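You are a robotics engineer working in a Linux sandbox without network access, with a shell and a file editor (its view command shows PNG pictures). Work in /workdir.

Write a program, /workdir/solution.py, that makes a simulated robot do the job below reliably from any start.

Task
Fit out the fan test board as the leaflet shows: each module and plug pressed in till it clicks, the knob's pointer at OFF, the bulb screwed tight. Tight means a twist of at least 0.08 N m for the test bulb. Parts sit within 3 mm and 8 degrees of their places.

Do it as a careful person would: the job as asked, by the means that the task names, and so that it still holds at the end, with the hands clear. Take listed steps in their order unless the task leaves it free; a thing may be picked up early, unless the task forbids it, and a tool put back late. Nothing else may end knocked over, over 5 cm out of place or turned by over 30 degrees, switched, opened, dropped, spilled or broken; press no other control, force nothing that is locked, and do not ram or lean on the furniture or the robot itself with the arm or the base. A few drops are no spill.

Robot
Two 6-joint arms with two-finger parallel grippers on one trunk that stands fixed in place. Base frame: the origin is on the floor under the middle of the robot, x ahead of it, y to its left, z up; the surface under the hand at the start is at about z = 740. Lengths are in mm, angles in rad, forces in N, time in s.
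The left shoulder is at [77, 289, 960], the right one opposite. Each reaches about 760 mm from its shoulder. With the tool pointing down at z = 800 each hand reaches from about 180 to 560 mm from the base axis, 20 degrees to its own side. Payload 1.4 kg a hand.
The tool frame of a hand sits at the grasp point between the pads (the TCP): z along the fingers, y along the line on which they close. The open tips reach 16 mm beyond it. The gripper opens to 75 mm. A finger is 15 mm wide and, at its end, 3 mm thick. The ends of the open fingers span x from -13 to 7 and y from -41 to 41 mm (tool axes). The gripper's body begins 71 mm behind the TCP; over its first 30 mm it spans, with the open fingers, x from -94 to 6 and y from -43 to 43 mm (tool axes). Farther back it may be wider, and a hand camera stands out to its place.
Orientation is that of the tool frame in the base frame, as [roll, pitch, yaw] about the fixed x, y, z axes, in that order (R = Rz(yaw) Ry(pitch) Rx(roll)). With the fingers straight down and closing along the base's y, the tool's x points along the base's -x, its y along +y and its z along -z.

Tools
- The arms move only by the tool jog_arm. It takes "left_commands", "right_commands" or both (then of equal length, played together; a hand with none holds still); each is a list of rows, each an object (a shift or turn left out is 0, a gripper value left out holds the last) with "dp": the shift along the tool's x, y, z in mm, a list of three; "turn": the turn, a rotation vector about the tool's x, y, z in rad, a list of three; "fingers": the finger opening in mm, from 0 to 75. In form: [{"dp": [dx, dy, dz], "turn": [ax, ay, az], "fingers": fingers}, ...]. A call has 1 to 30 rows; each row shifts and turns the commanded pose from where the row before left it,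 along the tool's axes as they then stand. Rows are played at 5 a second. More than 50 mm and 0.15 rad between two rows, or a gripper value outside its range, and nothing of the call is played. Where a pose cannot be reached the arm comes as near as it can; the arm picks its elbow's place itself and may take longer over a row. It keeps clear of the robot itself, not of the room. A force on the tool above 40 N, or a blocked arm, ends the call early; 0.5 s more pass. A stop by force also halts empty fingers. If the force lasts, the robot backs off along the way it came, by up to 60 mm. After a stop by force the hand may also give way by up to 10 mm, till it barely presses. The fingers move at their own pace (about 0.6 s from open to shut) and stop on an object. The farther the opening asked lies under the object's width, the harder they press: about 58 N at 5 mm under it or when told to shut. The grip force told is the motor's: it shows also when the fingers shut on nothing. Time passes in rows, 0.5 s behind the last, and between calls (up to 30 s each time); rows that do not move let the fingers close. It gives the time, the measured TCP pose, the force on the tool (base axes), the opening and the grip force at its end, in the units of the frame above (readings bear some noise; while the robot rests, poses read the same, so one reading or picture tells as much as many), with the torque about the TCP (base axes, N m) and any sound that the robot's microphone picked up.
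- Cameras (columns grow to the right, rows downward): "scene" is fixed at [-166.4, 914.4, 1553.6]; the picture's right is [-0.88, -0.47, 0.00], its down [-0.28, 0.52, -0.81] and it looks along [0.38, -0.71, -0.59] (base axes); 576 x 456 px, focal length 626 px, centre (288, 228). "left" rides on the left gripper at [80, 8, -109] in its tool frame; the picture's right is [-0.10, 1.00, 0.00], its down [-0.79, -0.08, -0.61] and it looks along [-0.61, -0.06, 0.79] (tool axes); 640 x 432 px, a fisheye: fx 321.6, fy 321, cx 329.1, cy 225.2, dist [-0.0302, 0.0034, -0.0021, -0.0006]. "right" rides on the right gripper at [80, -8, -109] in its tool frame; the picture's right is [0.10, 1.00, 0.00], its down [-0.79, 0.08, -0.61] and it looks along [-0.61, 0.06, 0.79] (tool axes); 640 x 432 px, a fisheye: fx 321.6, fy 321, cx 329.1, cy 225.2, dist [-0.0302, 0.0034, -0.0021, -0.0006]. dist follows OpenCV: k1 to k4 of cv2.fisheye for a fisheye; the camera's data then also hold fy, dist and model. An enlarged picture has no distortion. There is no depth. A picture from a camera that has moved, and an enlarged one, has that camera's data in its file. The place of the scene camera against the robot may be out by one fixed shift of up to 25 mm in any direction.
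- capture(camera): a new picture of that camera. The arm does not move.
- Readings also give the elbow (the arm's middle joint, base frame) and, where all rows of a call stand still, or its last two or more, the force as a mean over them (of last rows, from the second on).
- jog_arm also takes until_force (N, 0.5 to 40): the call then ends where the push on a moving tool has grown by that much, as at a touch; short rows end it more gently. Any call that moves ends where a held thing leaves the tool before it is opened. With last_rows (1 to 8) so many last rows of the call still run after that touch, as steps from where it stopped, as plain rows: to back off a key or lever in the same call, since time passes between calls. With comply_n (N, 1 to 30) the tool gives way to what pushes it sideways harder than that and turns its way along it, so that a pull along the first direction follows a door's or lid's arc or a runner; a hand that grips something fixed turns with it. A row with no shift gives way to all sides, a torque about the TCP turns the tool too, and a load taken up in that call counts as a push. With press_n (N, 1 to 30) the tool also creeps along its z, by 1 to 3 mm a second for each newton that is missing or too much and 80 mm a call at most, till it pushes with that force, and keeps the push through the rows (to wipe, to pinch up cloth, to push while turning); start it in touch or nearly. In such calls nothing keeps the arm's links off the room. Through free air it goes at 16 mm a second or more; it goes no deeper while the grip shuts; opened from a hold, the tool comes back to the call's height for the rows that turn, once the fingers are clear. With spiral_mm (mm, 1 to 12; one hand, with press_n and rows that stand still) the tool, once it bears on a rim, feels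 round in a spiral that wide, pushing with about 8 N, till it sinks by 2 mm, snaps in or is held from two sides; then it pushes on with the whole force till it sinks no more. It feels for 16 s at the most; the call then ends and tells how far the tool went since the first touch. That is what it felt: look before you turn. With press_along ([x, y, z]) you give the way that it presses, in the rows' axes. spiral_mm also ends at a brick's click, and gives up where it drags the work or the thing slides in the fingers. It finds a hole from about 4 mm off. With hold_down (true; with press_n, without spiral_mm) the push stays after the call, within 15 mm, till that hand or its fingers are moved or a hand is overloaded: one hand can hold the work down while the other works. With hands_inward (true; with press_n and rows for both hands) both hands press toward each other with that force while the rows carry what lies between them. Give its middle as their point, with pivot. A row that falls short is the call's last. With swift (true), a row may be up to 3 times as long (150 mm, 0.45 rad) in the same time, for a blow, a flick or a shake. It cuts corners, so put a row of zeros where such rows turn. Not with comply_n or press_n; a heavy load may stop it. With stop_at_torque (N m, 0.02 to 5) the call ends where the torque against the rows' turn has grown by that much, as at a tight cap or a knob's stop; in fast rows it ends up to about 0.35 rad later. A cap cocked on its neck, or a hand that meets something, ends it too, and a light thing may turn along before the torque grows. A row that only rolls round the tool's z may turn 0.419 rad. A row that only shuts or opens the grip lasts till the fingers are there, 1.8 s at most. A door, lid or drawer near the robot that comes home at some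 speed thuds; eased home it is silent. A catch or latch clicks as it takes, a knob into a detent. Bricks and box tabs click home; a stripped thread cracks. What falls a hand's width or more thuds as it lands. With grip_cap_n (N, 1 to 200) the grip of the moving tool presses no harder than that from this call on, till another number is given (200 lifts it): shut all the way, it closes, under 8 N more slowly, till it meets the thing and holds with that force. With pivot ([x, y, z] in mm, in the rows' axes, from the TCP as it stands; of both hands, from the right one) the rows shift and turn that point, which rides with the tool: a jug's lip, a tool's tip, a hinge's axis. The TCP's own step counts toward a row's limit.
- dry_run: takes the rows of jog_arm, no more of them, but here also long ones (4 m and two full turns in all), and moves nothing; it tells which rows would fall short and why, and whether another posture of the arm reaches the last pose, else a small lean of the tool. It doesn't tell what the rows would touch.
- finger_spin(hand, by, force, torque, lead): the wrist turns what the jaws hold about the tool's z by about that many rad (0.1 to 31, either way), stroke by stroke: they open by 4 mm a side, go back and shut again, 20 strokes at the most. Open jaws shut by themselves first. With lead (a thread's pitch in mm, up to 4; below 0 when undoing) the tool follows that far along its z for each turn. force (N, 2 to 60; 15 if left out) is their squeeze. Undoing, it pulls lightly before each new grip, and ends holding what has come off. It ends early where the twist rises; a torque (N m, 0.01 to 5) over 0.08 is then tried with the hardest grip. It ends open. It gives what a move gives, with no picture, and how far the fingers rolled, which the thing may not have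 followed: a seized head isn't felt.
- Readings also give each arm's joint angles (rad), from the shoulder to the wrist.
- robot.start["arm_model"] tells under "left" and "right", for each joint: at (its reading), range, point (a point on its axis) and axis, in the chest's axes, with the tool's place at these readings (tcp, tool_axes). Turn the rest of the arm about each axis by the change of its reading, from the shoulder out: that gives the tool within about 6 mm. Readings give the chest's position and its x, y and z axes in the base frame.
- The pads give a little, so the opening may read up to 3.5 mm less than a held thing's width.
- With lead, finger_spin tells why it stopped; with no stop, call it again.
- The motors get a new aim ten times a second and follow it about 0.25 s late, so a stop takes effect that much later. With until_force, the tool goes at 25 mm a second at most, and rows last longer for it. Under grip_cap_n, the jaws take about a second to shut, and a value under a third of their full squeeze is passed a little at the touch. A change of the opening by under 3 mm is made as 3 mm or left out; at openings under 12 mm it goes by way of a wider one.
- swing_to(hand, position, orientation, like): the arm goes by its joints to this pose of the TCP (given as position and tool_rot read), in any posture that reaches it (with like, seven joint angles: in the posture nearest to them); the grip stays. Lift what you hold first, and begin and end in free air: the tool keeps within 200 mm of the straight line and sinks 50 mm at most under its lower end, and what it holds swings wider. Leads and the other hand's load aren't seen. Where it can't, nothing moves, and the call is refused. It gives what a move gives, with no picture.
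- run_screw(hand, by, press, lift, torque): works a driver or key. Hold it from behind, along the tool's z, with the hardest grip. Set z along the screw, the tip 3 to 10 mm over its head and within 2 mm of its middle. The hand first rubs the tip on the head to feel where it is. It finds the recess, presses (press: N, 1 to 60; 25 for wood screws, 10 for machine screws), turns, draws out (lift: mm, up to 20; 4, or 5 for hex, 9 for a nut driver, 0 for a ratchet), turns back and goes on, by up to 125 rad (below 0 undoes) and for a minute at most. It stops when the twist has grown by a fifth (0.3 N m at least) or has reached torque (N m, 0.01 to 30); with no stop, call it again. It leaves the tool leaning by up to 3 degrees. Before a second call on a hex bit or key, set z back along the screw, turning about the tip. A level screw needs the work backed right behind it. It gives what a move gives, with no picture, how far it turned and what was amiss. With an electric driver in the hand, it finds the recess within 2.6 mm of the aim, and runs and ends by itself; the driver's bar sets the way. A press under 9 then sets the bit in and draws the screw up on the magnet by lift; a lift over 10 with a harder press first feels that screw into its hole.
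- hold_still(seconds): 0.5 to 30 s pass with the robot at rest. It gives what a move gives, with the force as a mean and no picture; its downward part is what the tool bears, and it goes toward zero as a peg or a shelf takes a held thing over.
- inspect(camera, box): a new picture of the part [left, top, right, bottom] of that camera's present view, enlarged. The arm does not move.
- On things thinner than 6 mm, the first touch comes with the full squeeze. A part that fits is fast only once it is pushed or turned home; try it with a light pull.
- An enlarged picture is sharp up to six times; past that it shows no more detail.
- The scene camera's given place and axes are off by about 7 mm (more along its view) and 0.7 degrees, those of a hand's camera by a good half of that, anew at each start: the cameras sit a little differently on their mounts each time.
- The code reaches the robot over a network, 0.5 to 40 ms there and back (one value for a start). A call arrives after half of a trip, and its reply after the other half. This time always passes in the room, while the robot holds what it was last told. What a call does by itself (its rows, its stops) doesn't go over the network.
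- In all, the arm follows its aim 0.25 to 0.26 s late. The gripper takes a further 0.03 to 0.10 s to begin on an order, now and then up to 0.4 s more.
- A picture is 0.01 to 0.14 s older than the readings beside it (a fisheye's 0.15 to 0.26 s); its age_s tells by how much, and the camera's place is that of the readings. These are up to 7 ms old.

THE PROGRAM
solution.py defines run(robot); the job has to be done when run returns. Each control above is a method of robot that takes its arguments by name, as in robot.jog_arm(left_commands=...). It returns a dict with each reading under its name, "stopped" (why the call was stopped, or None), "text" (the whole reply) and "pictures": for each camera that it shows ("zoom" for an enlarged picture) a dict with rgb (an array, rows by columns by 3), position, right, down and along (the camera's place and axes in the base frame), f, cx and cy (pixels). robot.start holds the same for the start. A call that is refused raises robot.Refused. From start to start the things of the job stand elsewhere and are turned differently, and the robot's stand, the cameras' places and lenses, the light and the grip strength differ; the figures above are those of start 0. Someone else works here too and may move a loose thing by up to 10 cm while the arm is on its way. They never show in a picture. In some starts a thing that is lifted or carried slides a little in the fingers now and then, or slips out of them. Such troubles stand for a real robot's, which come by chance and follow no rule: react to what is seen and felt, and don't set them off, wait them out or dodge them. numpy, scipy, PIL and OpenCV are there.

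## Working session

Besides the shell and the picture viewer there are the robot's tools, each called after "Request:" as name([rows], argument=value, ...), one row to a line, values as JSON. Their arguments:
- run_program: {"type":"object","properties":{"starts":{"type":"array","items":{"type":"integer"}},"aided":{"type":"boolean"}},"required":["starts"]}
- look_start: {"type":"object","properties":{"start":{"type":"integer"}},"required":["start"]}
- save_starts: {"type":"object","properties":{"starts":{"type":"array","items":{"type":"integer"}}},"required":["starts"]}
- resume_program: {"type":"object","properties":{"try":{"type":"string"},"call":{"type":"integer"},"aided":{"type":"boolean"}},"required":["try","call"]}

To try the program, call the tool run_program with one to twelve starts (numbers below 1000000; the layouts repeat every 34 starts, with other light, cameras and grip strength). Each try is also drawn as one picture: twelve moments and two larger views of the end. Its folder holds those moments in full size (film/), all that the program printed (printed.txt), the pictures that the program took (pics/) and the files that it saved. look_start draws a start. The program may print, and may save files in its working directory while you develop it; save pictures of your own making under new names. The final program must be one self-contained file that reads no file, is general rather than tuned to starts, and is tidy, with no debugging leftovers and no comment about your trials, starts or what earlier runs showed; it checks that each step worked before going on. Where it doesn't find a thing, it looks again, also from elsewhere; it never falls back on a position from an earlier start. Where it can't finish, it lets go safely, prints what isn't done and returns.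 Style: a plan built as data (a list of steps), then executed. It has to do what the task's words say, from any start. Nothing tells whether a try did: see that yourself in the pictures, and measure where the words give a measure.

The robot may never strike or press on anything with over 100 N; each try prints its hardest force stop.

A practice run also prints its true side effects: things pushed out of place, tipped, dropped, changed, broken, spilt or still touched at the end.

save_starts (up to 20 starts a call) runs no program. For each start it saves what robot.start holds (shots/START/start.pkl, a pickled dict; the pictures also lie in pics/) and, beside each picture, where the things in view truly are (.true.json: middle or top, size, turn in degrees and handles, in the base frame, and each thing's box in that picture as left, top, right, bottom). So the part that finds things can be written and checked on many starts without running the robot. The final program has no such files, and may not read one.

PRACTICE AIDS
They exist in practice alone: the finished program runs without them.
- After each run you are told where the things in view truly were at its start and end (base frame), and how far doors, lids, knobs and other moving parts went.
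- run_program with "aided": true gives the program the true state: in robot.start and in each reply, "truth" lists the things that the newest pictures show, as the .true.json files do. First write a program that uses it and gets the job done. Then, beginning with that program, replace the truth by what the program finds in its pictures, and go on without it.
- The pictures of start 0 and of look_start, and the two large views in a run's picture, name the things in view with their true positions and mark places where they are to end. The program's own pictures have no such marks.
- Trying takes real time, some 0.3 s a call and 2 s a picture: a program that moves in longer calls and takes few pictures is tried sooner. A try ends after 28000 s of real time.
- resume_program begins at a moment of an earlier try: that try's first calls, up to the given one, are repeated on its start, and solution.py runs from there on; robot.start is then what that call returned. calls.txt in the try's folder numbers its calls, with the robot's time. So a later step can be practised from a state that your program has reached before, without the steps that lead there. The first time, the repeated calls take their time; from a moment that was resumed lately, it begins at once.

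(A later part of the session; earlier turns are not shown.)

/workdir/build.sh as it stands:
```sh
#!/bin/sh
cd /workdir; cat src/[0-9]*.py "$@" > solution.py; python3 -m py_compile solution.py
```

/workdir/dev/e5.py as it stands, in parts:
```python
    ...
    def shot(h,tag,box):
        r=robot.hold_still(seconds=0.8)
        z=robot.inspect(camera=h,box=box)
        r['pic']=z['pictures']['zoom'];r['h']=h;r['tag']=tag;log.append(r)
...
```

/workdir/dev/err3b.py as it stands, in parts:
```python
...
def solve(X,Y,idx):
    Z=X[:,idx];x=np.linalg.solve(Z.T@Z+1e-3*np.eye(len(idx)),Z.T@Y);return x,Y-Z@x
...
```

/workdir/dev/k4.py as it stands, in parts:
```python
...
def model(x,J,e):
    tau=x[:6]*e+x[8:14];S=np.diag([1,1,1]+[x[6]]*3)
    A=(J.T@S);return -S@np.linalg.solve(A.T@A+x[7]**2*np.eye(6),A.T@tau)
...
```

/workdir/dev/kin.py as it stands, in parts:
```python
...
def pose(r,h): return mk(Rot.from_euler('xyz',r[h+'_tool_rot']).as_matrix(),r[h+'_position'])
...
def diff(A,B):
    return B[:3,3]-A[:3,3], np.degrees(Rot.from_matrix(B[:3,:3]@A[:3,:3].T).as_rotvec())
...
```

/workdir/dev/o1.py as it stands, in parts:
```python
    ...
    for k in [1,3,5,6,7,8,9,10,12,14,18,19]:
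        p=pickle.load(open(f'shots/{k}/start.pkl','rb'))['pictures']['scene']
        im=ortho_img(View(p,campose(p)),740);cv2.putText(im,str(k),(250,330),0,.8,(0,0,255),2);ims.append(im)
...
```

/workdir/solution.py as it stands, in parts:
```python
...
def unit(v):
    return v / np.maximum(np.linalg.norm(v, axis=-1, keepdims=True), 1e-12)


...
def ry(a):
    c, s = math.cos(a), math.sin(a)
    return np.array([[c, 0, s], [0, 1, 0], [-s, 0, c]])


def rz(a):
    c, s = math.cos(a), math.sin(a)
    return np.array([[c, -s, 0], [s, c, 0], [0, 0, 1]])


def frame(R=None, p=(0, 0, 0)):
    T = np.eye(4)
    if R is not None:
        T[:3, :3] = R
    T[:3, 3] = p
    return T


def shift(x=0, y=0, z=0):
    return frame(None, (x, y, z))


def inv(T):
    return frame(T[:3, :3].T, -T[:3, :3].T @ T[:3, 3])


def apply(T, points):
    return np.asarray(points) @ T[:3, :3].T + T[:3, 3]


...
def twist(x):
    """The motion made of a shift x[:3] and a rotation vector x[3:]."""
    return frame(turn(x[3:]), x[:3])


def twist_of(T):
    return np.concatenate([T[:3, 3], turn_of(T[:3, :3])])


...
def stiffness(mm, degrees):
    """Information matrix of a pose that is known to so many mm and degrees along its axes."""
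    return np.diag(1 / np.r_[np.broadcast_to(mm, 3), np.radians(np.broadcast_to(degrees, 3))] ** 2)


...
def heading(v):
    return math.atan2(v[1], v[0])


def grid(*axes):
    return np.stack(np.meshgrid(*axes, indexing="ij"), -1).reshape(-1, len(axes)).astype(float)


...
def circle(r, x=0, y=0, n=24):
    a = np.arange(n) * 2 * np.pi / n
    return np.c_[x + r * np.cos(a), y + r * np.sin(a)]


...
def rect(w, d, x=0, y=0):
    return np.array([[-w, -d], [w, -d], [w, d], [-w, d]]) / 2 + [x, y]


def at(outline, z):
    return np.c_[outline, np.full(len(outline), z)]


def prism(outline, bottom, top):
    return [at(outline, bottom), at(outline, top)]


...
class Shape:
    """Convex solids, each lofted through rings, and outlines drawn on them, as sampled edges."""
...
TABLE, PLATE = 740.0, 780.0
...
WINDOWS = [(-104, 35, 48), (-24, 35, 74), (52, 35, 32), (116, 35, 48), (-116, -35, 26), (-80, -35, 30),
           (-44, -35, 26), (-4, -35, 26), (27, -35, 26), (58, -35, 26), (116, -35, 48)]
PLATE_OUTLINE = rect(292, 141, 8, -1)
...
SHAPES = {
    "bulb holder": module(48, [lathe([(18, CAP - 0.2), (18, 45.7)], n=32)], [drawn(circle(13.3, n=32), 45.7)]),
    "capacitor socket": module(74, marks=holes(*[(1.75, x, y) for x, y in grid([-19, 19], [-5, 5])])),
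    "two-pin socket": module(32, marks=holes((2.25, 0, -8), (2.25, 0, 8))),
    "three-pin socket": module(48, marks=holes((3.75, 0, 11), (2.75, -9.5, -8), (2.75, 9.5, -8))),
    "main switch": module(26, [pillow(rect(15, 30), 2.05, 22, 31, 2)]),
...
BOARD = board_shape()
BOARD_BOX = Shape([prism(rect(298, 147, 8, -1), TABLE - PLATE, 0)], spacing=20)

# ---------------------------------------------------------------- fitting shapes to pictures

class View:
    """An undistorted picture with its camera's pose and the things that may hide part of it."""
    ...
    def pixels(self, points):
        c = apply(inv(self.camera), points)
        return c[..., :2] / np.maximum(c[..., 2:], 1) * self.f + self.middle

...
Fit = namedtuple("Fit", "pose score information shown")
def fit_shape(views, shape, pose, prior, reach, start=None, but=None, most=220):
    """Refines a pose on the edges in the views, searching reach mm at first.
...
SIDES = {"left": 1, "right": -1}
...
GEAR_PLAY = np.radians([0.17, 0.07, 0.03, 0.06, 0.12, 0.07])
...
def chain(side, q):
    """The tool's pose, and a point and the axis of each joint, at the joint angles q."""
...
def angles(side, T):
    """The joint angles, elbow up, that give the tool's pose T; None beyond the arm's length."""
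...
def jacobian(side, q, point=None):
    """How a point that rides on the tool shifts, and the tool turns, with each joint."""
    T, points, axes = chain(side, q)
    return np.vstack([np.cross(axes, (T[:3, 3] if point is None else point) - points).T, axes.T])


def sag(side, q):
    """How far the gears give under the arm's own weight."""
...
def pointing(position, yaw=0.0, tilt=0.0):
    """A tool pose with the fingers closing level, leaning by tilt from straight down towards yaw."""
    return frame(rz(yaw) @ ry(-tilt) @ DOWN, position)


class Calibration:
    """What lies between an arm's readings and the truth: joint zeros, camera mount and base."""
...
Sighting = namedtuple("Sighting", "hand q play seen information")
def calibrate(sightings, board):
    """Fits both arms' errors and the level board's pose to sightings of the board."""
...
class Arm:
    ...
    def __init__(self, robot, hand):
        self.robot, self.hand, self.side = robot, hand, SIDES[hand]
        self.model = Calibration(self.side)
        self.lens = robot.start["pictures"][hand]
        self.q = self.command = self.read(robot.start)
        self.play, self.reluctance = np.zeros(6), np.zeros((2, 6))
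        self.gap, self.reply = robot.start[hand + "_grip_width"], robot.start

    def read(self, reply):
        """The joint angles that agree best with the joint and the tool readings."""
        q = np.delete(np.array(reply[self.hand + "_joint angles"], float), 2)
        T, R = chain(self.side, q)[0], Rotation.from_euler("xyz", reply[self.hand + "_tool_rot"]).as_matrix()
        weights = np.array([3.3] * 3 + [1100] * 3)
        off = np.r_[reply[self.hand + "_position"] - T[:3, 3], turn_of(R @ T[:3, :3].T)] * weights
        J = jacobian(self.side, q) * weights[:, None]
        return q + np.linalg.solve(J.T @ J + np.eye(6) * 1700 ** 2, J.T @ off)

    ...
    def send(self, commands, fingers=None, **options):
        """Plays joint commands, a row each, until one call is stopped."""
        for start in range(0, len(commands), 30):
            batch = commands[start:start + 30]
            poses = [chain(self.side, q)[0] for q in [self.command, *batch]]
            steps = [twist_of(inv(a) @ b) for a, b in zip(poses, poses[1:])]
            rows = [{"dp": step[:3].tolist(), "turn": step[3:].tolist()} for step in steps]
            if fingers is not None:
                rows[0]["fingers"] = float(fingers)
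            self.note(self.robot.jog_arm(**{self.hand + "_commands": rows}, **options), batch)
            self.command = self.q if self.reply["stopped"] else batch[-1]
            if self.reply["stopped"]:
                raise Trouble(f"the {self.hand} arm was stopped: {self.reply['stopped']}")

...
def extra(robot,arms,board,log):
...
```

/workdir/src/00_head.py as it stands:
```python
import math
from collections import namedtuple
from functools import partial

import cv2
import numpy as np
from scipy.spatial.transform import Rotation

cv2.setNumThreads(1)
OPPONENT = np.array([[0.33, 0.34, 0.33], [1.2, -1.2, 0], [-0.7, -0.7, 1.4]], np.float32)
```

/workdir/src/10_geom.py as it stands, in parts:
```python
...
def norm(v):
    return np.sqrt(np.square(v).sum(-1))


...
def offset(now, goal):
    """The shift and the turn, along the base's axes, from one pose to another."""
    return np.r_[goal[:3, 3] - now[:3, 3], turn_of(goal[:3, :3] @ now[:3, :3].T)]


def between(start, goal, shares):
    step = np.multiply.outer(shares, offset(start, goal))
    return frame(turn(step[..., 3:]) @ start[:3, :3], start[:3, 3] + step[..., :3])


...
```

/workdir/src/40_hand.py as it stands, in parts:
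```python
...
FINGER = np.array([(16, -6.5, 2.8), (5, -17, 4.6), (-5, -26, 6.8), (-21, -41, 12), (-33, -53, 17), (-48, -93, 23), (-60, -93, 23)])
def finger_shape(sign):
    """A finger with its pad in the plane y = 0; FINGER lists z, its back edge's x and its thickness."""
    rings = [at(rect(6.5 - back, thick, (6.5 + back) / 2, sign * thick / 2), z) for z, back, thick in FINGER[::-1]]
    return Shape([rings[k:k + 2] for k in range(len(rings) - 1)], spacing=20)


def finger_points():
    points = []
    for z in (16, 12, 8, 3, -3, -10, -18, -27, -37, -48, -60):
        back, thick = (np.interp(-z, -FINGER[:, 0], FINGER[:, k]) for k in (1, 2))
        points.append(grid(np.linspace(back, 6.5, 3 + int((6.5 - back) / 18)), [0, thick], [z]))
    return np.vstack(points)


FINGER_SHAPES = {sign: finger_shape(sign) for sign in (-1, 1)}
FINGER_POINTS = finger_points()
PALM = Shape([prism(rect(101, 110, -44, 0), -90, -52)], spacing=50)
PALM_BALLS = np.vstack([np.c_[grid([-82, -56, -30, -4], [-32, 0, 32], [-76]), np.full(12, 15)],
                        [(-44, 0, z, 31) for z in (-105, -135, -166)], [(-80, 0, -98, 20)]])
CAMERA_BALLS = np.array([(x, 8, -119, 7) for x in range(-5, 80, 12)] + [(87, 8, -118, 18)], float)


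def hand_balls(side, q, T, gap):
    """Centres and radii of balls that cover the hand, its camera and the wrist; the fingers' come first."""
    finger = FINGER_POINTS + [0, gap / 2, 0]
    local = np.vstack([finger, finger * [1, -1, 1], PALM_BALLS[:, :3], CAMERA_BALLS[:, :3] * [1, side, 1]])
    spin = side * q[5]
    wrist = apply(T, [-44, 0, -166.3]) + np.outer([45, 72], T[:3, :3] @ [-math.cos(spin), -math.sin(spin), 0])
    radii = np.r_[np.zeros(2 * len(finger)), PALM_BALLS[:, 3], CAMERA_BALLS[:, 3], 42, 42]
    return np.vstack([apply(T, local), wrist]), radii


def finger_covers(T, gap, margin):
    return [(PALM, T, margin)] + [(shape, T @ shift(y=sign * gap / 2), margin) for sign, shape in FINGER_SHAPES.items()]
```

```bash
cd /workdir; rm -f .gitignore; mkdir -p snap; cat > snap.sh <<'E'
#!/bin/sh
cd /workdir; d=snap/$(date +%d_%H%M)_$1; mkdir -p $d; cp -r src $d/; cp solution.py $d/
E
chmod +x snap.sh
python3 - <<'E'
import re
s=open('/workdir/src/40_hand.py').read()
a=s.index('def finger_points');b=s.index('def finger_covers')
new='''def finger_points():
    points = []
    for z in (16, 12, 8, 3, -3, -10, -18, -27, -37, -48, -60):
        back, thick = (np.interp(-z, -FINGER[:, 0], FINGER[:, k]) for k in (1, 2))
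        points.append(grid(np.linspace(back, 6.5, 3 + int((6.5 - back) / 18)), [0, thick], [z]))
    return np.vstack(points)


FINGER_SHAPES = {sign: finger_shape(sign) for sign in (-1, 1)}
FINGER_POINTS = finger_points()
PALM = Shape([prism(rect(101, 110, -44, 0), -90, -52)], spacing=50)
HAND_BALLS = np.array([*np.c_[grid([-82, -56, -30, -4], [-32, 0, 32], [-76]), np.full(12, 15)], (-80, 0, -98, 20),
                       *[(-44, 0, z, 31) for z in (-105, -135, -166)],
                       *[(x, 8, -119, 7) for x in range(-5, 80, 12)], (87, 8, -118, 18)], float)
LINK_RADII = np.array([42, 42, 42, 42, 45, 45, 45, 48, 55, 48, 48])


def arm_balls(model, q, gap):
    """Centres and radii of balls that cover the fingers, the hand, its camera and the arm, in that order."""
    T, points, axes = chain(model.side, q + model.errors[:6] + sag(model.side, q))
    finger = FINGER_POINTS + [0, gap / 2, 0]
    hand = apply(T, np.vstack([finger, finger * [1, -1, 1], HAND_BALLS[:, :3] * [1, model.side, 1]]))
    shoulder, elbow, wrist, neck = (points[..., k, :] for k in (1, 2, 3, 4))
    links = [neck + model.side * s * axes[..., 4, :] for s in (45, 72)] + [(neck + wrist) / 2]
    links += [wrist + s / 5 * (elbow - wrist) for s in range(6)] + [elbow + s * (shoulder - elbow) for s in (0.3, 0.6)]
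    return apply(model.base, np.concatenate([hand, np.stack(links, -2)], -2)), np.r_[np.zeros(2 * len(finger)), HAND_BALLS[:, 3], LINK_RADII]


'''
open('/workdir/src/40_hand.py','w').write(s[:a]+new+s[b:])
E
cat > src/45_room.py <<'E'
# ---------------------------------------------------------------- what is in the way

class Thing:
    """A part or a piece of furniture; pad is the room that is left round it beyond the usual."""

    def __init__(self, kind, pose, shape=None, pad=0.0):
        self.kind, self.pose, self.shape, self.pad = kind, pose, shape or SHAPES[kind], pad

    @property
    def middle(self):
        return apply(self.pose, self.shape.centre)


def block(x, y, z):
    return Shape([prism(rect(x[1] - x[0], y[1] - y[0], sum(x) / 2, sum(y) / 2), *z)], spacing=1e4)


def furniture(board):
    """The robot's own beam, and the work place round the board."""
    place = shift(*board[:2, 3], TABLE)
    lean = place @ frame(ry(0.25), [115, 0, 0])
    return [Thing("beam", np.eye(4), block((-200, 142), (-520, 520), (700, 893)), 10),
            Thing("table", place, block((-330, 500), (-700, 1200), (-50, 0))),
            Thing("wall", place, block((-900, 600), (-900, -495), (-50, 900)), 5),
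            Thing("leaflet", lean, block((0, 150), (-250, 250), (0, 330))),
            Thing("neighbour", place, block((-200, 400), (385, 1000), (0, 150))),
            Thing("board", board, BOARD_BOX)]


def clearance(centres, radii, things, far=40.0):
    """For each set of balls, how near it comes to the things; far at the most."""
    flat = centres.reshape(-1, 3)
    radii = np.broadcast_to(radii, centres.shape[:-1]).ravel()
    gaps = np.full(len(flat), far)
    for thing in things:
        shape = thing.shape
        index = np.flatnonzero(norm(flat - thing.middle) < shape.radius + radii + far + thing.pad)
        local = apply(inv(thing.pose), flat[index])
        rough = norm(np.maximum(abs(local - shape.centre) - (shape.high - shape.centre), 0)) - radii[index] - thing.pad
        near = rough < gaps[index]
        if near.any():
            index = index[near]
            fine = shape.distance(local[near]) - radii[index] - thing.pad
            gaps[index] = np.minimum(gaps[index], np.where(rough[near] > -radii[index] - thing.pad, np.maximum(fine, rough[near]), fine))
    return gaps.reshape(centres.shape[:-1]).min(-1)


def apart(centres, radii, other_centres, other_radii):
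    """For each set of balls, how near it comes to another set; only every few of the fingers' points count."""
    mine, theirs = ((r > 0) | (np.arange(len(r)) % 7 == 0) for r in (radii, other_radii))
    distances = cdist(centres[..., mine, :].reshape(-1, 3), other_centres[theirs]) - np.maximum(other_radii[theirs], 8)
    return (distances.min(1).reshape(*centres.shape[:-2], -1) - np.maximum(radii[mine], 8)).min(-1)


E
sed -i 's/^from scipy.spatial.transform import Rotation/from scipy.sparse.csgraph import dijkstra\nfrom scipy.spatial.distance import cdist\nfrom scipy.spatial.transform import Rotation/' src/00_head.py
cat > src/50_arm.py <<'E'
# ---------------------------------------------------------------- moving an arm

JOINT_DRAG = np.radians([0.27, 1.4, 0.85, 1.05, 1.0, 0.82])
JOINT_STICK = np.radians([0.5, 1.7, 1.05, 1.25, 1.1, 0.88])
JOINT_DROOP = np.radians([0, 0.2, 0, 0, 0, 0])
JOINT_LAG = np.array([0.06, 0.06, 0.06, 0.15, 0.15, 0.15])
JOINT_SPRING = np.array([80, 80, 80, 10, 10, 10]) * 1000.0
ROW_TIME = 0.2


class Trouble(Exception):
    """A step didn't go as it should."""


Shot = namedtuple("Shot", "picture hand q play gap")


class Arm:
    """One arm with its hand and camera. Poses are true ones, joint angles are as they read."""

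    def __init__(self, robot, hand):
        self.robot, self.hand, self.side = robot, hand, SIDES[hand]
        self.model = Calibration(self.side)
        self.lens = robot.start["pictures"][hand]
        self.q = self.command = self.read(robot.start)
        self.play, self.reluctance = np.zeros(6), np.zeros((2, 6))
        self.gap, self.reply = robot.start[hand + "_grip_width"], robot.start

    def read(self, reply):
        """The joint angles that agree best with the joint and the tool readings."""
        q = np.delete(np.array(reply[self.hand + "_joint angles"], float), 2)
        told = frame(Rotation.from_euler("xyz", reply[self.hand + "_tool_rot"]).as_matrix(), reply[self.hand + "_position"])
        weights = np.array([3.3] * 3 + [1100] * 3)
        J = jacobian(self.side, q) * weights[:, None]
        return q + np.linalg.solve(J.T @ J + np.eye(6) * 1700 ** 2, J.T @ (offset(chain(self.side, q)[0], told) * weights))

    def note(self, reply, commands=()):
        """Takes in a reply, and follows the gears' play through the commands that led to it."""
        q = self.read(reply)
        for command in commands:
            dragged = np.clip(self.q, command - JOINT_STICK * 1.5, command + JOINT_STICK * 1.5)
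            self.q, self.play = dragged, np.clip(self.play - (dragged - self.q) / GEAR_PLAY, -1, 1)
        self.q, self.play = q, np.clip(self.play - (q - self.q) / GEAR_PLAY, -1, 1)
        self.gap, self.reply = reply[self.hand + "_grip_width"], reply

    @property
    def tool(self):
        return self.model.tool(self.q, self.play)

    def reach(self, T):
        q = self.model.joints(T)
        if np.isnan(q).any():
            raise Trouble("out of reach")
        return q

    def send(self, commands, fingers=None, **options):
        """Plays joint commands, a row each, or more where a row would be too long."""
        commands = np.array([self.command, *commands])
        poses = chain(self.side, commands)[0]
        steps = twist_of(inv(poses[:-1]) @ poses[1:])
        counts = 1 + np.maximum(norm(steps[:, :3]) / 45, norm(steps[:, 3:]) / 0.135).astype(int)
        commands = np.vstack([np.linspace(a, b, n + 1)[1:] for a, b, n in zip(commands, commands[1:], counts)])
        for batch in np.array_split(commands, math.ceil(len(commands) / 30)):
            poses = chain(self.side, np.vstack([self.command, batch]))[0]
            rows = [{"dp": step[:3].tolist(), "turn": step[3:].tolist()} for step in twist_of(inv(poses[:-1]) @ poses[1:])]
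            if fingers is not None:
                rows[0]["fingers"] = float(fingers)
            self.note(self.robot.jog_arm(**{self.hand + "_commands": rows}, **options), batch)
            self.command = self.q if self.reply["stopped"] else batch[-1]
            if self.reply["stopped"]:
                raise Trouble(f"the {self.hand} arm was stopped: {self.reply['stopped']}")

    def follow(self, path, speed, fingers=None):
        """Runs along joint angles that are given closely, leading the joints by their friction and lag."""
        poses = chain(self.side, path)[0]
        steps = twist_of(inv(poses[:-1]) @ poses[1:])
        length = np.r_[0, np.cumsum(np.max([norm(steps[:, :3]), 330 * norm(steps[:, 3:]), 260 * abs(np.diff(path, axis=0)).max(1)], 0))]
        count = 3 + int(length[-1] / (speed * ROW_TIME))
        strides = np.minimum(np.minimum(np.arange(count), np.arange(count)[::-1]) + 0.7, 3)
        marks = np.r_[0, np.cumsum(strides)] / strides.sum() * length[-1]
        path = np.array([np.interp(marks, length, column) for column in path.T]).T
        rate = np.diff(path, axis=0) / ROW_TIME
        commands = path[1:] + np.tanh(np.diff(path, axis=0) / strides[:, None] * strides.sum() / math.radians(0.25)) * JOINT_DRAG - JOINT_DROOP
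        commands[:-1] += (rate[:-1] + rate[1:]) / 2 * JOINT_LAG
        self.send([*commands, commands[-1], path[-1] - JOINT_DROOP], fingers)

    def glide(self, goal, speed=60.0, fingers=None):
        """Moves the tool straight to the pose goal."""
        self.follow(self.reach(between(self.tool, goal, np.linspace(0, 1, 12))), speed, fingers)

    def nudge(self, step):
        """Turns the joints by small angles against their friction, and learns how hard each one sticks."""
        way, size = np.sign(step) * (abs(step) > math.radians(0.04)), abs(step)
        index = (way > 0).astype(int), np.arange(6)
        sticking = JOINT_DRAG + (JOINT_STICK - JOINT_DRAG) * np.exp(-size / math.radians(1)) + self.reluctance[index]
        before = self.q
        kick = before + way * (size + sticking) - JOINT_DROOP
        self.send([kick, kick, kick, before + step - JOINT_DROOP])
        short = np.clip(size - way * (self.q - before), -0.006, 0.006)
        self.reluctance[index] = np.clip(self.reluctance[index] + 0.45 * short * abs(way), -0.01, 0.012)

    def settle(self, goal, held=np.eye(4), mm=(0.7, 0.7, 1.2), degrees=(1, 1, 0.8), tries=6):
        """Nudges the arm till the frame held, given in the tool's, is at goal within mm and degrees along the base's axes."""
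        weights = 1 / np.r_[mm, np.radians(degrees)]
        for attempt in range(tries + 1):
            off = offset(self.tool @ held, goal) * weights
            if abs(off).max() < 1 or attempt == tries:
                return abs(off).max()
            J = jacobian(self.side, self.q + self.model.errors[:6], held[:3, 3]) * weights[:, None]
            for joints in ([3, 4, 5], [0, 3, 4, 5], [1, 3, 4, 5], [2, 3, 4, 5], [0, 1, 3, 4, 5], range(6)):
                step = np.zeros(6)
                step[joints] = np.linalg.solve(J[:, joints].T @ J[:, joints] + np.eye(len(joints)) * 30 ** 2, J[:, joints].T @ off)
                if abs(off - J @ step).max() < 0.7:
                    break
            self.nudge(step + np.sign(step) * GEAR_PLAY * (1 + np.sign(step) * self.play) * (abs(step) > math.radians(0.03)))

    def grip(self, opening):
        self.send([self.command], opening)

    def shoot(self, points):
        """An enlarged picture that takes in the points, as far as the camera sees them."""
        c = apply(inv(self.tool @ self.model.mount), points)
        aside = np.minimum(np.arctan2(norm(c[:, :2]), c[:, 2]), 0.8)
        uv = unit(c[:, :2]) * (aside * self.lens["f"])[:, None] + [self.lens["cx"], self.lens["cy"]]
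        size = np.array(self.lens["rgb"].shape[1::-1])
        low = np.clip(uv.min(0), 0, size - 40)
        box = np.r_[low, np.clip(uv.max(0), low + 40, size)].round().astype(int)
        picture = self.robot.inspect(camera=self.hand, box=box.tolist())["pictures"]["zoom"]
        return Shot(picture, self.hand, self.q, self.play, self.gap)

    def view(self, shot, covers=()):
        T = self.model.tool(shot.q, shot.play)
        return View(shot.picture, T @ self.model.mount, [*finger_covers(T, shot.gap, 1.0), *covers])


def lazy_route(nodes, passable):
    """The shortest way from the first node to the second, trying only the links that it would take."""
    cost, tried = cdist(nodes * [1.6, 1.6, 1.2, 1, 1, 1], nodes * [1.6, 1.6, 1.2, 1, 1, 1]) + 0.5, set()
    for _ in range(150):
        before = dijkstra(cost, indices=1, return_predecessors=True)[1]
        if before[0] < 0:
            break
        way = [0]
        while way[-1] != 1:
            way.append(before[way[-1]])
        for a, b in zip(way, way[1:]):
            if (a, b) not in tried and not passable(nodes[a], nodes[b]):
                cost[a, b] = cost[b, a] = 0
                break
            tried.add((a, b))
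        else:
            return nodes[way]
    raise Trouble("no clear way")


E
cat > src/60_cell.py <<'E'
# ---------------------------------------------------------------- both arms in the room

SIGHT = unit(np.array([-0.3, 0, 0.95]))


class Cell:
    """The two arms, what they hold and what stands round them."""

    def __init__(self, robot):
        self.arms = [Arm(robot, hand) for hand in SIDES]
        self.fixed, self.parts = [], []
        self.loads = {}
        self.rng = np.random.default_rng(0)

    def other(self, arm):
        return self.arms[arm is self.arms[0]]

    def balls(self, arm, q, gap=None):
        centres, radii = arm_balls(arm.model, q, arm.gap if gap is None else gap)
        if arm in self.loads:
            part, held = self.loads[arm]
            corners = part.shape.corners[::1 + len(part.shape.corners) // 40]
            centres = np.concatenate([centres, apply(arm.model.tool(q) @ held, corners)], -2)
            radii = np.r_[radii, np.zeros(len(corners))]
        return centres, radii

    def room(self, arm, q, gap=None):
        """How near the arm comes to anything, at each of the joint angles q."""
        carried = [part for part, _ in self.loads.values()]
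        balls, other = self.balls(arm, q, gap), self.other(arm)
        return np.minimum(clearance(*balls, [t for t in self.fixed + self.parts if t not in carried]),
                          apart(*balls, *self.balls(other, other.q)) - 12)

    def travel(self, arm, goal, fingers=None):
        """Takes the arm to the joint angles goal, on a way that keeps clear of everything."""
        gap = arm.gap if fingers is None else max(fingers, arm.gap)
        ends = np.array([arm.q, goal])
        tight, tools = self.room(arm, ends, gap), arm.model.tool(ends)

        def passable(a, b):
            q = np.linspace(a, b, 3 + int(abs(b - a).max() / 0.035))
            away = cdist(arm.model.tool(q)[:, :3, 3], tools[:, :3, 3]) + 150 * cdist(q, ends)
            return (self.room(arm, q, gap) > np.minimum((tight - 1 + 0.12 * away).min(1), 22)).all()

        lifts = np.array([shift(z=up) @ T @ shift(z=-back) for T in tools for up, back in grid([0, 30, 70, 120, 180], [0, 50])[1:]])
        hubs = arm.model.joints(pointing(self.rng.uniform([250, -150, 950], [480, 330, 1060], (40, 3)) * [1, arm.side, 1],
                                         self.rng.uniform(-1.5, 1.5, 40), self.rng.uniform(0, 0.7, 40)))
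        nodes = np.vstack([arm.model.joints(lifts), hubs, ends[0] * [1, 1, 1, 1, 1, 0] + goal * [0, 0, 0, 0, 0, 1]])
        nodes = nodes[np.isfinite(nodes).all(1)]
        for node in lazy_route(np.vstack([ends, nodes[self.room(arm, nodes, gap) > 8]]), passable)[1:]:
            arm.follow(np.linspace(arm.q, node, 12), 180, fingers)

    def park(self, arm):
        home = arm.reach(pointing([255, 300 * arm.side + 30 * (arm.side > 0), 1020], 0, 0.1))
        if abs(arm.q - home).max() > 0.05:
            self.travel(arm, home)

    def outlooks(self, arm, target, distances):
        """Joint angles, clear of everything, from which the arm's camera sees the target past the fingers."""
        yaw, tilt, distance = grid(np.radians(np.arange(-165, 180, 15)), np.radians(np.arange(-30, 61, 10)), distances).T
        q = arm.model.joints(pointing(target, yaw, tilt) @ frame(p=-np.outer(distance, SIGHT) - arm.model.mount[:3, 3]))
        q = q[q[:, 2] > 0.65]
        return q[self.room(arm, q) > 25]


E
cat > dev/t_survey.py <<'E'
import pickle,time
LOG={'shots':[],'moves':[]}
_shoot=Arm.shoot;_follow=Arm.follow;TAG=['']
def shoot(arm,pts):
    s=_shoot(arm,pts);LOG['shots'].append(dict(hand=s.hand,q=s.q,play=s.play,gap=s.gap,tag=TAG[0],f=s.picture['f'],cx=s.picture['cx'],cy=s.picture['cy']));return s
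def follow(arm,path,speed,fingers=None):
    _follow(arm,path,speed,fingers);LOG['moves'].append((arm.hand,path[0],path[-2],path[-1],arm.q,speed))
Arm.shoot=shoot;Arm.follow=follow

def ortho(view, low, high, z, step):
    X, Y = np.meshgrid(np.arange(low[0], high[0], step), np.arange(low[1], high[1], step), indexing="ij")
    uv = view.pixels(np.stack([X, Y, np.full_like(X, z)], -1)).astype(np.float32)
    return cv2.remap(view.rgb, uv, None, cv2.INTER_LINEAR)

def find_board(view):
    low, step = np.array([250, -350]), 2.5
    top = ortho(view, low, (850, 400), PLATE, step).min(2).astype(np.float32)
    best = (-1, None)
    for yaw, scale in grid(np.radians(np.arange(-114, -65, 4)), [0.92, 1, 1.08]):
        template = np.zeros((96, 144), np.float32)
        for outline, value in [(PLATE_OUTLINE, 1)] + [(rect(w - 3.6, 40.4, x, y), 0) for x, y, w in WINDOWS]:
            uv = (outline @ rz(yaw)[:2, :2].T * scale / step + [48, 72])[:, ::-1]
            cv2.fillConvexPoly(template, (uv * 8).round().astype(np.int32), value, shift=3)
        match = cv2.matchTemplate(top, template - cv2.GaussianBlur(template, (0, 0), 8), cv2.TM_CCORR)
        _, value, _, (u, v) = cv2.minMaxLoc(match)
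        if value > best[0]:
            best = value, frame(rz(yaw), [*(low + step * np.array([v + 48, u + 72])), PLATE])
    return best[1]

def fit_board(view, guess, reach):
    fits = [fit_shape([view], BOARD, guess @ shift(*d), stiffness(25, 5), 12) for d in grid([-reach, 0, reach], [-reach, 0, reach])]
    return fit_shape([view], BOARD, max(fits, key=lambda f: f.score).pose, stiffness(25, 5), 2, most=600)

def prepare(robot,count=9):
    cell=Cell(robot);left,right=cell.arms
    cell.fixed=[furniture(np.eye(4))[0],Thing('x',np.eye(4),block((150,900),(-900,900),(700,860))),Thing('x',np.eye(4),block((620,900),(-900,900),(700,1050)))]
    cell.park(right);TAG[0]='first'
    cell.travel(left,left.reach(pointing([380, 110, 1020], -0.25, 0.45)), 0)
    v=left.view(left.shoot(grid([330,720],[-220,280],[PLATE])))
    f=fit_board(v,find_board(v),8);board=frame(rz(heading(f.pose[:3,0])),[*f.pose[:2,3],PLATE]);print('board',f.score,board[:3,3].round())
    def setup(pad):
        cell.fixed=furniture(board)+[Thing('x',np.eye(4),block((150,900),(-900,900),(700,820+pad)))]
        for t in cell.fixed[2:5]:t.pad+=pad
    setup(25)
    sightings=[];TAG[0]='cal'
    for arm in cell.arms:
        guess=f.pose if arm is left else board
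        cands=np.vstack([cell.outlooks(arm,apply(board,[-X*arm.side,0,0]),[270,340]) for X in (0,70)])
        cands=cands[arm.model.tool(cands)[:,2,2]<-.7]
        w=np.array([2,1.5,1,1.3,1.5,.8]);chosen=[np.argmin(abs(cands-cands.mean(0))@w)]
        while len(chosen)<count: chosen.append(np.argmax(cdist(cands*w,cands[chosen]*w).min(1)))
        todo=[cands[k] for k in chosen]
        while todo:
            cell.travel(arm,todo.pop(int(np.argmin([abs(c-arm.q).max() for c in todo]))),0)
            s=arm.shoot(apply(board,at(PLATE_OUTLINE*1.05,0)));v=arm.view(s);g=fit_board(v,guess,18)
            if g.score>.55: sightings.append(Sighting(arm.hand,s.q,s.play,inv(v.camera)@g.pose,g.information));guess=g.pose
            else: print('poor',arm.hand,g.score,g.shown)
        if arm is left: cell.park(arm)
    models,board=calibrate(sightings,board)
    for arm in cell.arms: arm.model=models[arm.hand]
    R=np.array([twist_of(inv(board)@models[s.hand].tool(s.q,s.play)@models[s.hand].mount@s.seen) for s in sightings])
    print(len(sightings),'rms',R.std(0)[:3].round(2),np.degrees(R.std(0)[3:]).round(2),board[:3,3].round(1),np.degrees(heading(board[:3,0])).round(1))
    LOG['errors']={h:models[h].errors for h in models};LOG['board']=board;setup(0);cell.board=board
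    return cell

def survey(cell):
    x0,y0=cell.board[:2,3];TAG[0]='survey'
    for arm,ys in ((cell.arms[1],(-30,-220,-410)),(cell.arms[0],(-70,130,320))):
        for x,y in [(x,y) for k,y in enumerate(ys) for x in (-165,10,190)[::1-2*(k%2)]]:
            t=np.array([x0+x,y0+y,TABLE+15]);q=cell.outlooks(arm,t,[320,370])
            if not len(q): print('no view',arm.hand,x,y);continue
            eye=(arm.model.tool(q)@arm.model.mount)[:,:3,3]
            cell.travel(arm,q[np.argmin(norm(eye[:,:2]-t[:2])/200+.3*abs(q-arm.q).max(1))]);arm.shoot(t+at(circle(140),0))
        cell.park(arm)

def run(robot):
    try:
        cell=prepare(robot);survey(cell)
        if 'extra' in globals(): extra(cell)
    finally:
        pickle.dump(LOG,open('log.pkl','wb'));print('cpu',time.process_time())
E
cat > dev/fake.py <<'E'
from dev.lib import *
class Fake:
    """kinematic stand-in: joints go exactly where told"""
    def __init__(s,k):
        s.start=pickle.load(open(f'shots/{k}/start.pkl','rb'));s.q={h:np.delete(np.array(s.start[h+'_joint angles']),2) for h in SIDES};s.gap={h:75 for h in SIDES};s.t=0
    def reply(s):
        r={'stopped':None,'text':''}
        for h in SIDES:
            T=chain(SIDES[h],s.q[h])[0];r.update({h+'_joint angles':np.insert(s.q[h],2,0),h+'_position':T[:3,3],h+'_tool_rot':Rotation.from_matrix(T[:3,:3]).as_euler('xyz'),h+'_grip_width':s.gap[h]})
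        return r
    def jog_arm(s,**k):
        for h in SIDES:
            for row in k.get(h+'_commands',[]):
                assert norm(np.array(row['dp']))<50 and norm(np.array(row['turn']))<.15
                s.q[h]=angles(SIDES[h],chain(SIDES[h],s.q[h])[0]@twist(np.r_[row['dp'],row['turn']]));s.gap[h]=row.get('fingers',s.gap[h]);s.t+=.2
        s.t+=.55;return s.reply()
    def inspect(s,**k): return {'pictures':{'zoom':s.start['pictures']['scene']}}
E
cat > dev/f1.py <<'E'
from dev.fake import *
import dev.lib as L
exec(open('dev/t_survey.py').read(),L.__dict__)
for k,b in [(14,(570,105)),(3,(530,-87)),(8,(490,0))]:
    board=frame(rz(-np.pi/2),[*b,780])
    L.fit_board=lambda v,g,r:Fit(board,.9,stiffness(.1,.1),1)
    r=Fake(k);t=time.time();c=L.prepare(r);print(r.t,time.time()-t);L.survey(c);print(r.t,time.time()-t)
E
python3 -m dev.f1
```

```text
board 0.9 [570. 105. 780.]Traceback (most recent call last):
  File "<frozen runpy>", line 203, in _run_module_as_main
  File "<frozen runpy>", line 88, in _run_code
  File "/workdir/dev/f1.py", line 7, in <module>
    r=Fake(k);t=time.time();c=L.prepare(r);print(r.t,time.time()-t);L.survey(c);print(r.t,time.time()-t)
                              ~~~~~~~~~^^^
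  File "<string>", line 54, in prepare
  File "/workdir/src/60_cell.py", line 50, in travel
    for node in lazy_route(np.vstack([ends, nodes[self.room(arm, nodes, gap) > 8]]), passable)[1:]:
                ~~~~~~~~~~^^^^^^^^^^^^^^^^^^^^^^^^^^^^^^^^^^^^^^^^^^^^^^^^^^^^^^^^^^^^^^^^^^^^
  File "/workdir/src/50_arm.py", line 153, in lazy_route
    raise Trouble("no clear way")
dev.lib.Trouble: no clear way
```

```bash
cd /workdir; cat > dev/f2.py <<'E'
from dev.fake import *
import dev.lib as L
exec(open('dev/t_survey.py').read(),L.__dict__)
tr=Cell.travel
def travel(c,arm,goal,fingers=None):
    try: tr(c,arm,goal,fingers)
    except Trouble:
        print(arm.hand,np.degrees(arm.q),np.degrees(goal),arm.gap)
        for q in (arm.q,goal): print([(t.kind,round(float(clearance(*c.balls(arm,q),[t])))) for t in c.fixed],c.room(arm,q))
        raise
Cell.travel=travel
for k,b in [(14,(570,105)),(3,(530,-87)),(8,(490,0))]:
    board=frame(rz(-np.pi/2),[*b,780])
    L.fit_board=lambda v,g,r:Fit(board,.9,stiffness(.1,.1),1)
    r=Fake(k);t=time.time();c=L.prepare(r);print(r.t,time.time()-t);L.survey(c);print(r.t,time.time()-t)
E
python3 -m dev.f2 2>&1 | grep -v '^ '
```

```text
Traceback (most recent call last):
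dev.lib.Trouble: no clear way
board 0.9 [570. 105. 780.]
right [  0.   -10.91 105.3   80.53  89.96   0.01] [ 14.63  37.39  70.98  49.36  55.54 -53.27] 75
[('beam', 40), ('table', 40), ('wall', 0), ('leaflet', 40), ('neighbour', 40), ('board', 40), ('x', 40)] -0.4147711204988127
[('beam', 40), ('table', 40), ('wall', 33), ('leaflet', 40), ('neighbour', 40), ('board', 40), ('x', 40)] 33.45785517884087
```

```bash
cd /workdir; python3 - <<'E'
s=open('src/60_cell.py').read()
s=s.replace("def passable(a, b):","def passable(growth, a, b):").replace("tight - 1 + 0.12 * away","tight - 1 + growth * away")
s=s.replace("""        nodes = np.vstack([arm.model.joints(lifts), hubs, ends[0] * [1, 1, 1, 1, 1, 0] + goal * [0, 0, 0, 0, 0, 1]])
        nodes = nodes[np.isfinite(nodes).all(1)]
        for node in lazy_route(np.vstack([ends, nodes[self.room(arm, nodes, gap) > 8]]), passable)[1:]:
            arm.follow(np.linspace(arm.q, node, 12), 180, fingers)
""","""        nodes = np.vstack([arm.model.joints(lifts), hubs, ends + [0.2, 0, 0, 0, 0, 0]])
        nodes = nodes[np.isfinite(nodes).all(1)]
        nodes = np.vstack([ends, nodes[self.room(arm, nodes, gap) > min(8, *tight)]])
        way = next(filter(None, (lazy_route(nodes, partial(passable, growth)) for growth in (0.12, 0.05, 0))), None)
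        if way is None:
            raise Trouble("no clear way")
        for node in nodes[way[1:]]:
            arm.follow(np.linspace(arm.q, node, 12), 180, fingers)
""")
open('src/60_cell.py','w').write(s)
s=open('src/50_arm.py').read()
s=s.replace("""            return nodes[way]
    raise Trouble("no clear way")
""","""            return way
    return None
""")
open('src/50_arm.py','w').write(s)
E
python3 -m dev.f2 2>&1 | grep -v '^ '
```

```text
board 0.9 [570. 105. 780.]
18 rms [0. 0. 0.] [0. 0. 0.] [570. 105. 780.] -90.0
65.9500000000003 0.5901103019714355
144.9000000000003 1.12363862991333
board 0.9 [530. -87. 780.]
18 rms [0. 0. 0.] [0. 0. 0.] [530. -87. 780.] -90.0
80.50000000000047 0.544994592666626
150.70000000000002 1.060673475265503
board 0.9 [490.   0. 780.]
18 rms [0. 0. 0.] [0. 0. 0.] [490.  -0. 780.] -90.0
68.15000000000033 0.49477458000183105
147.65000000000015 1.0922765731811523
```

```bash
cd /workdir; ./build.sh dev/t_survey.py
```

```text
(no output)
```

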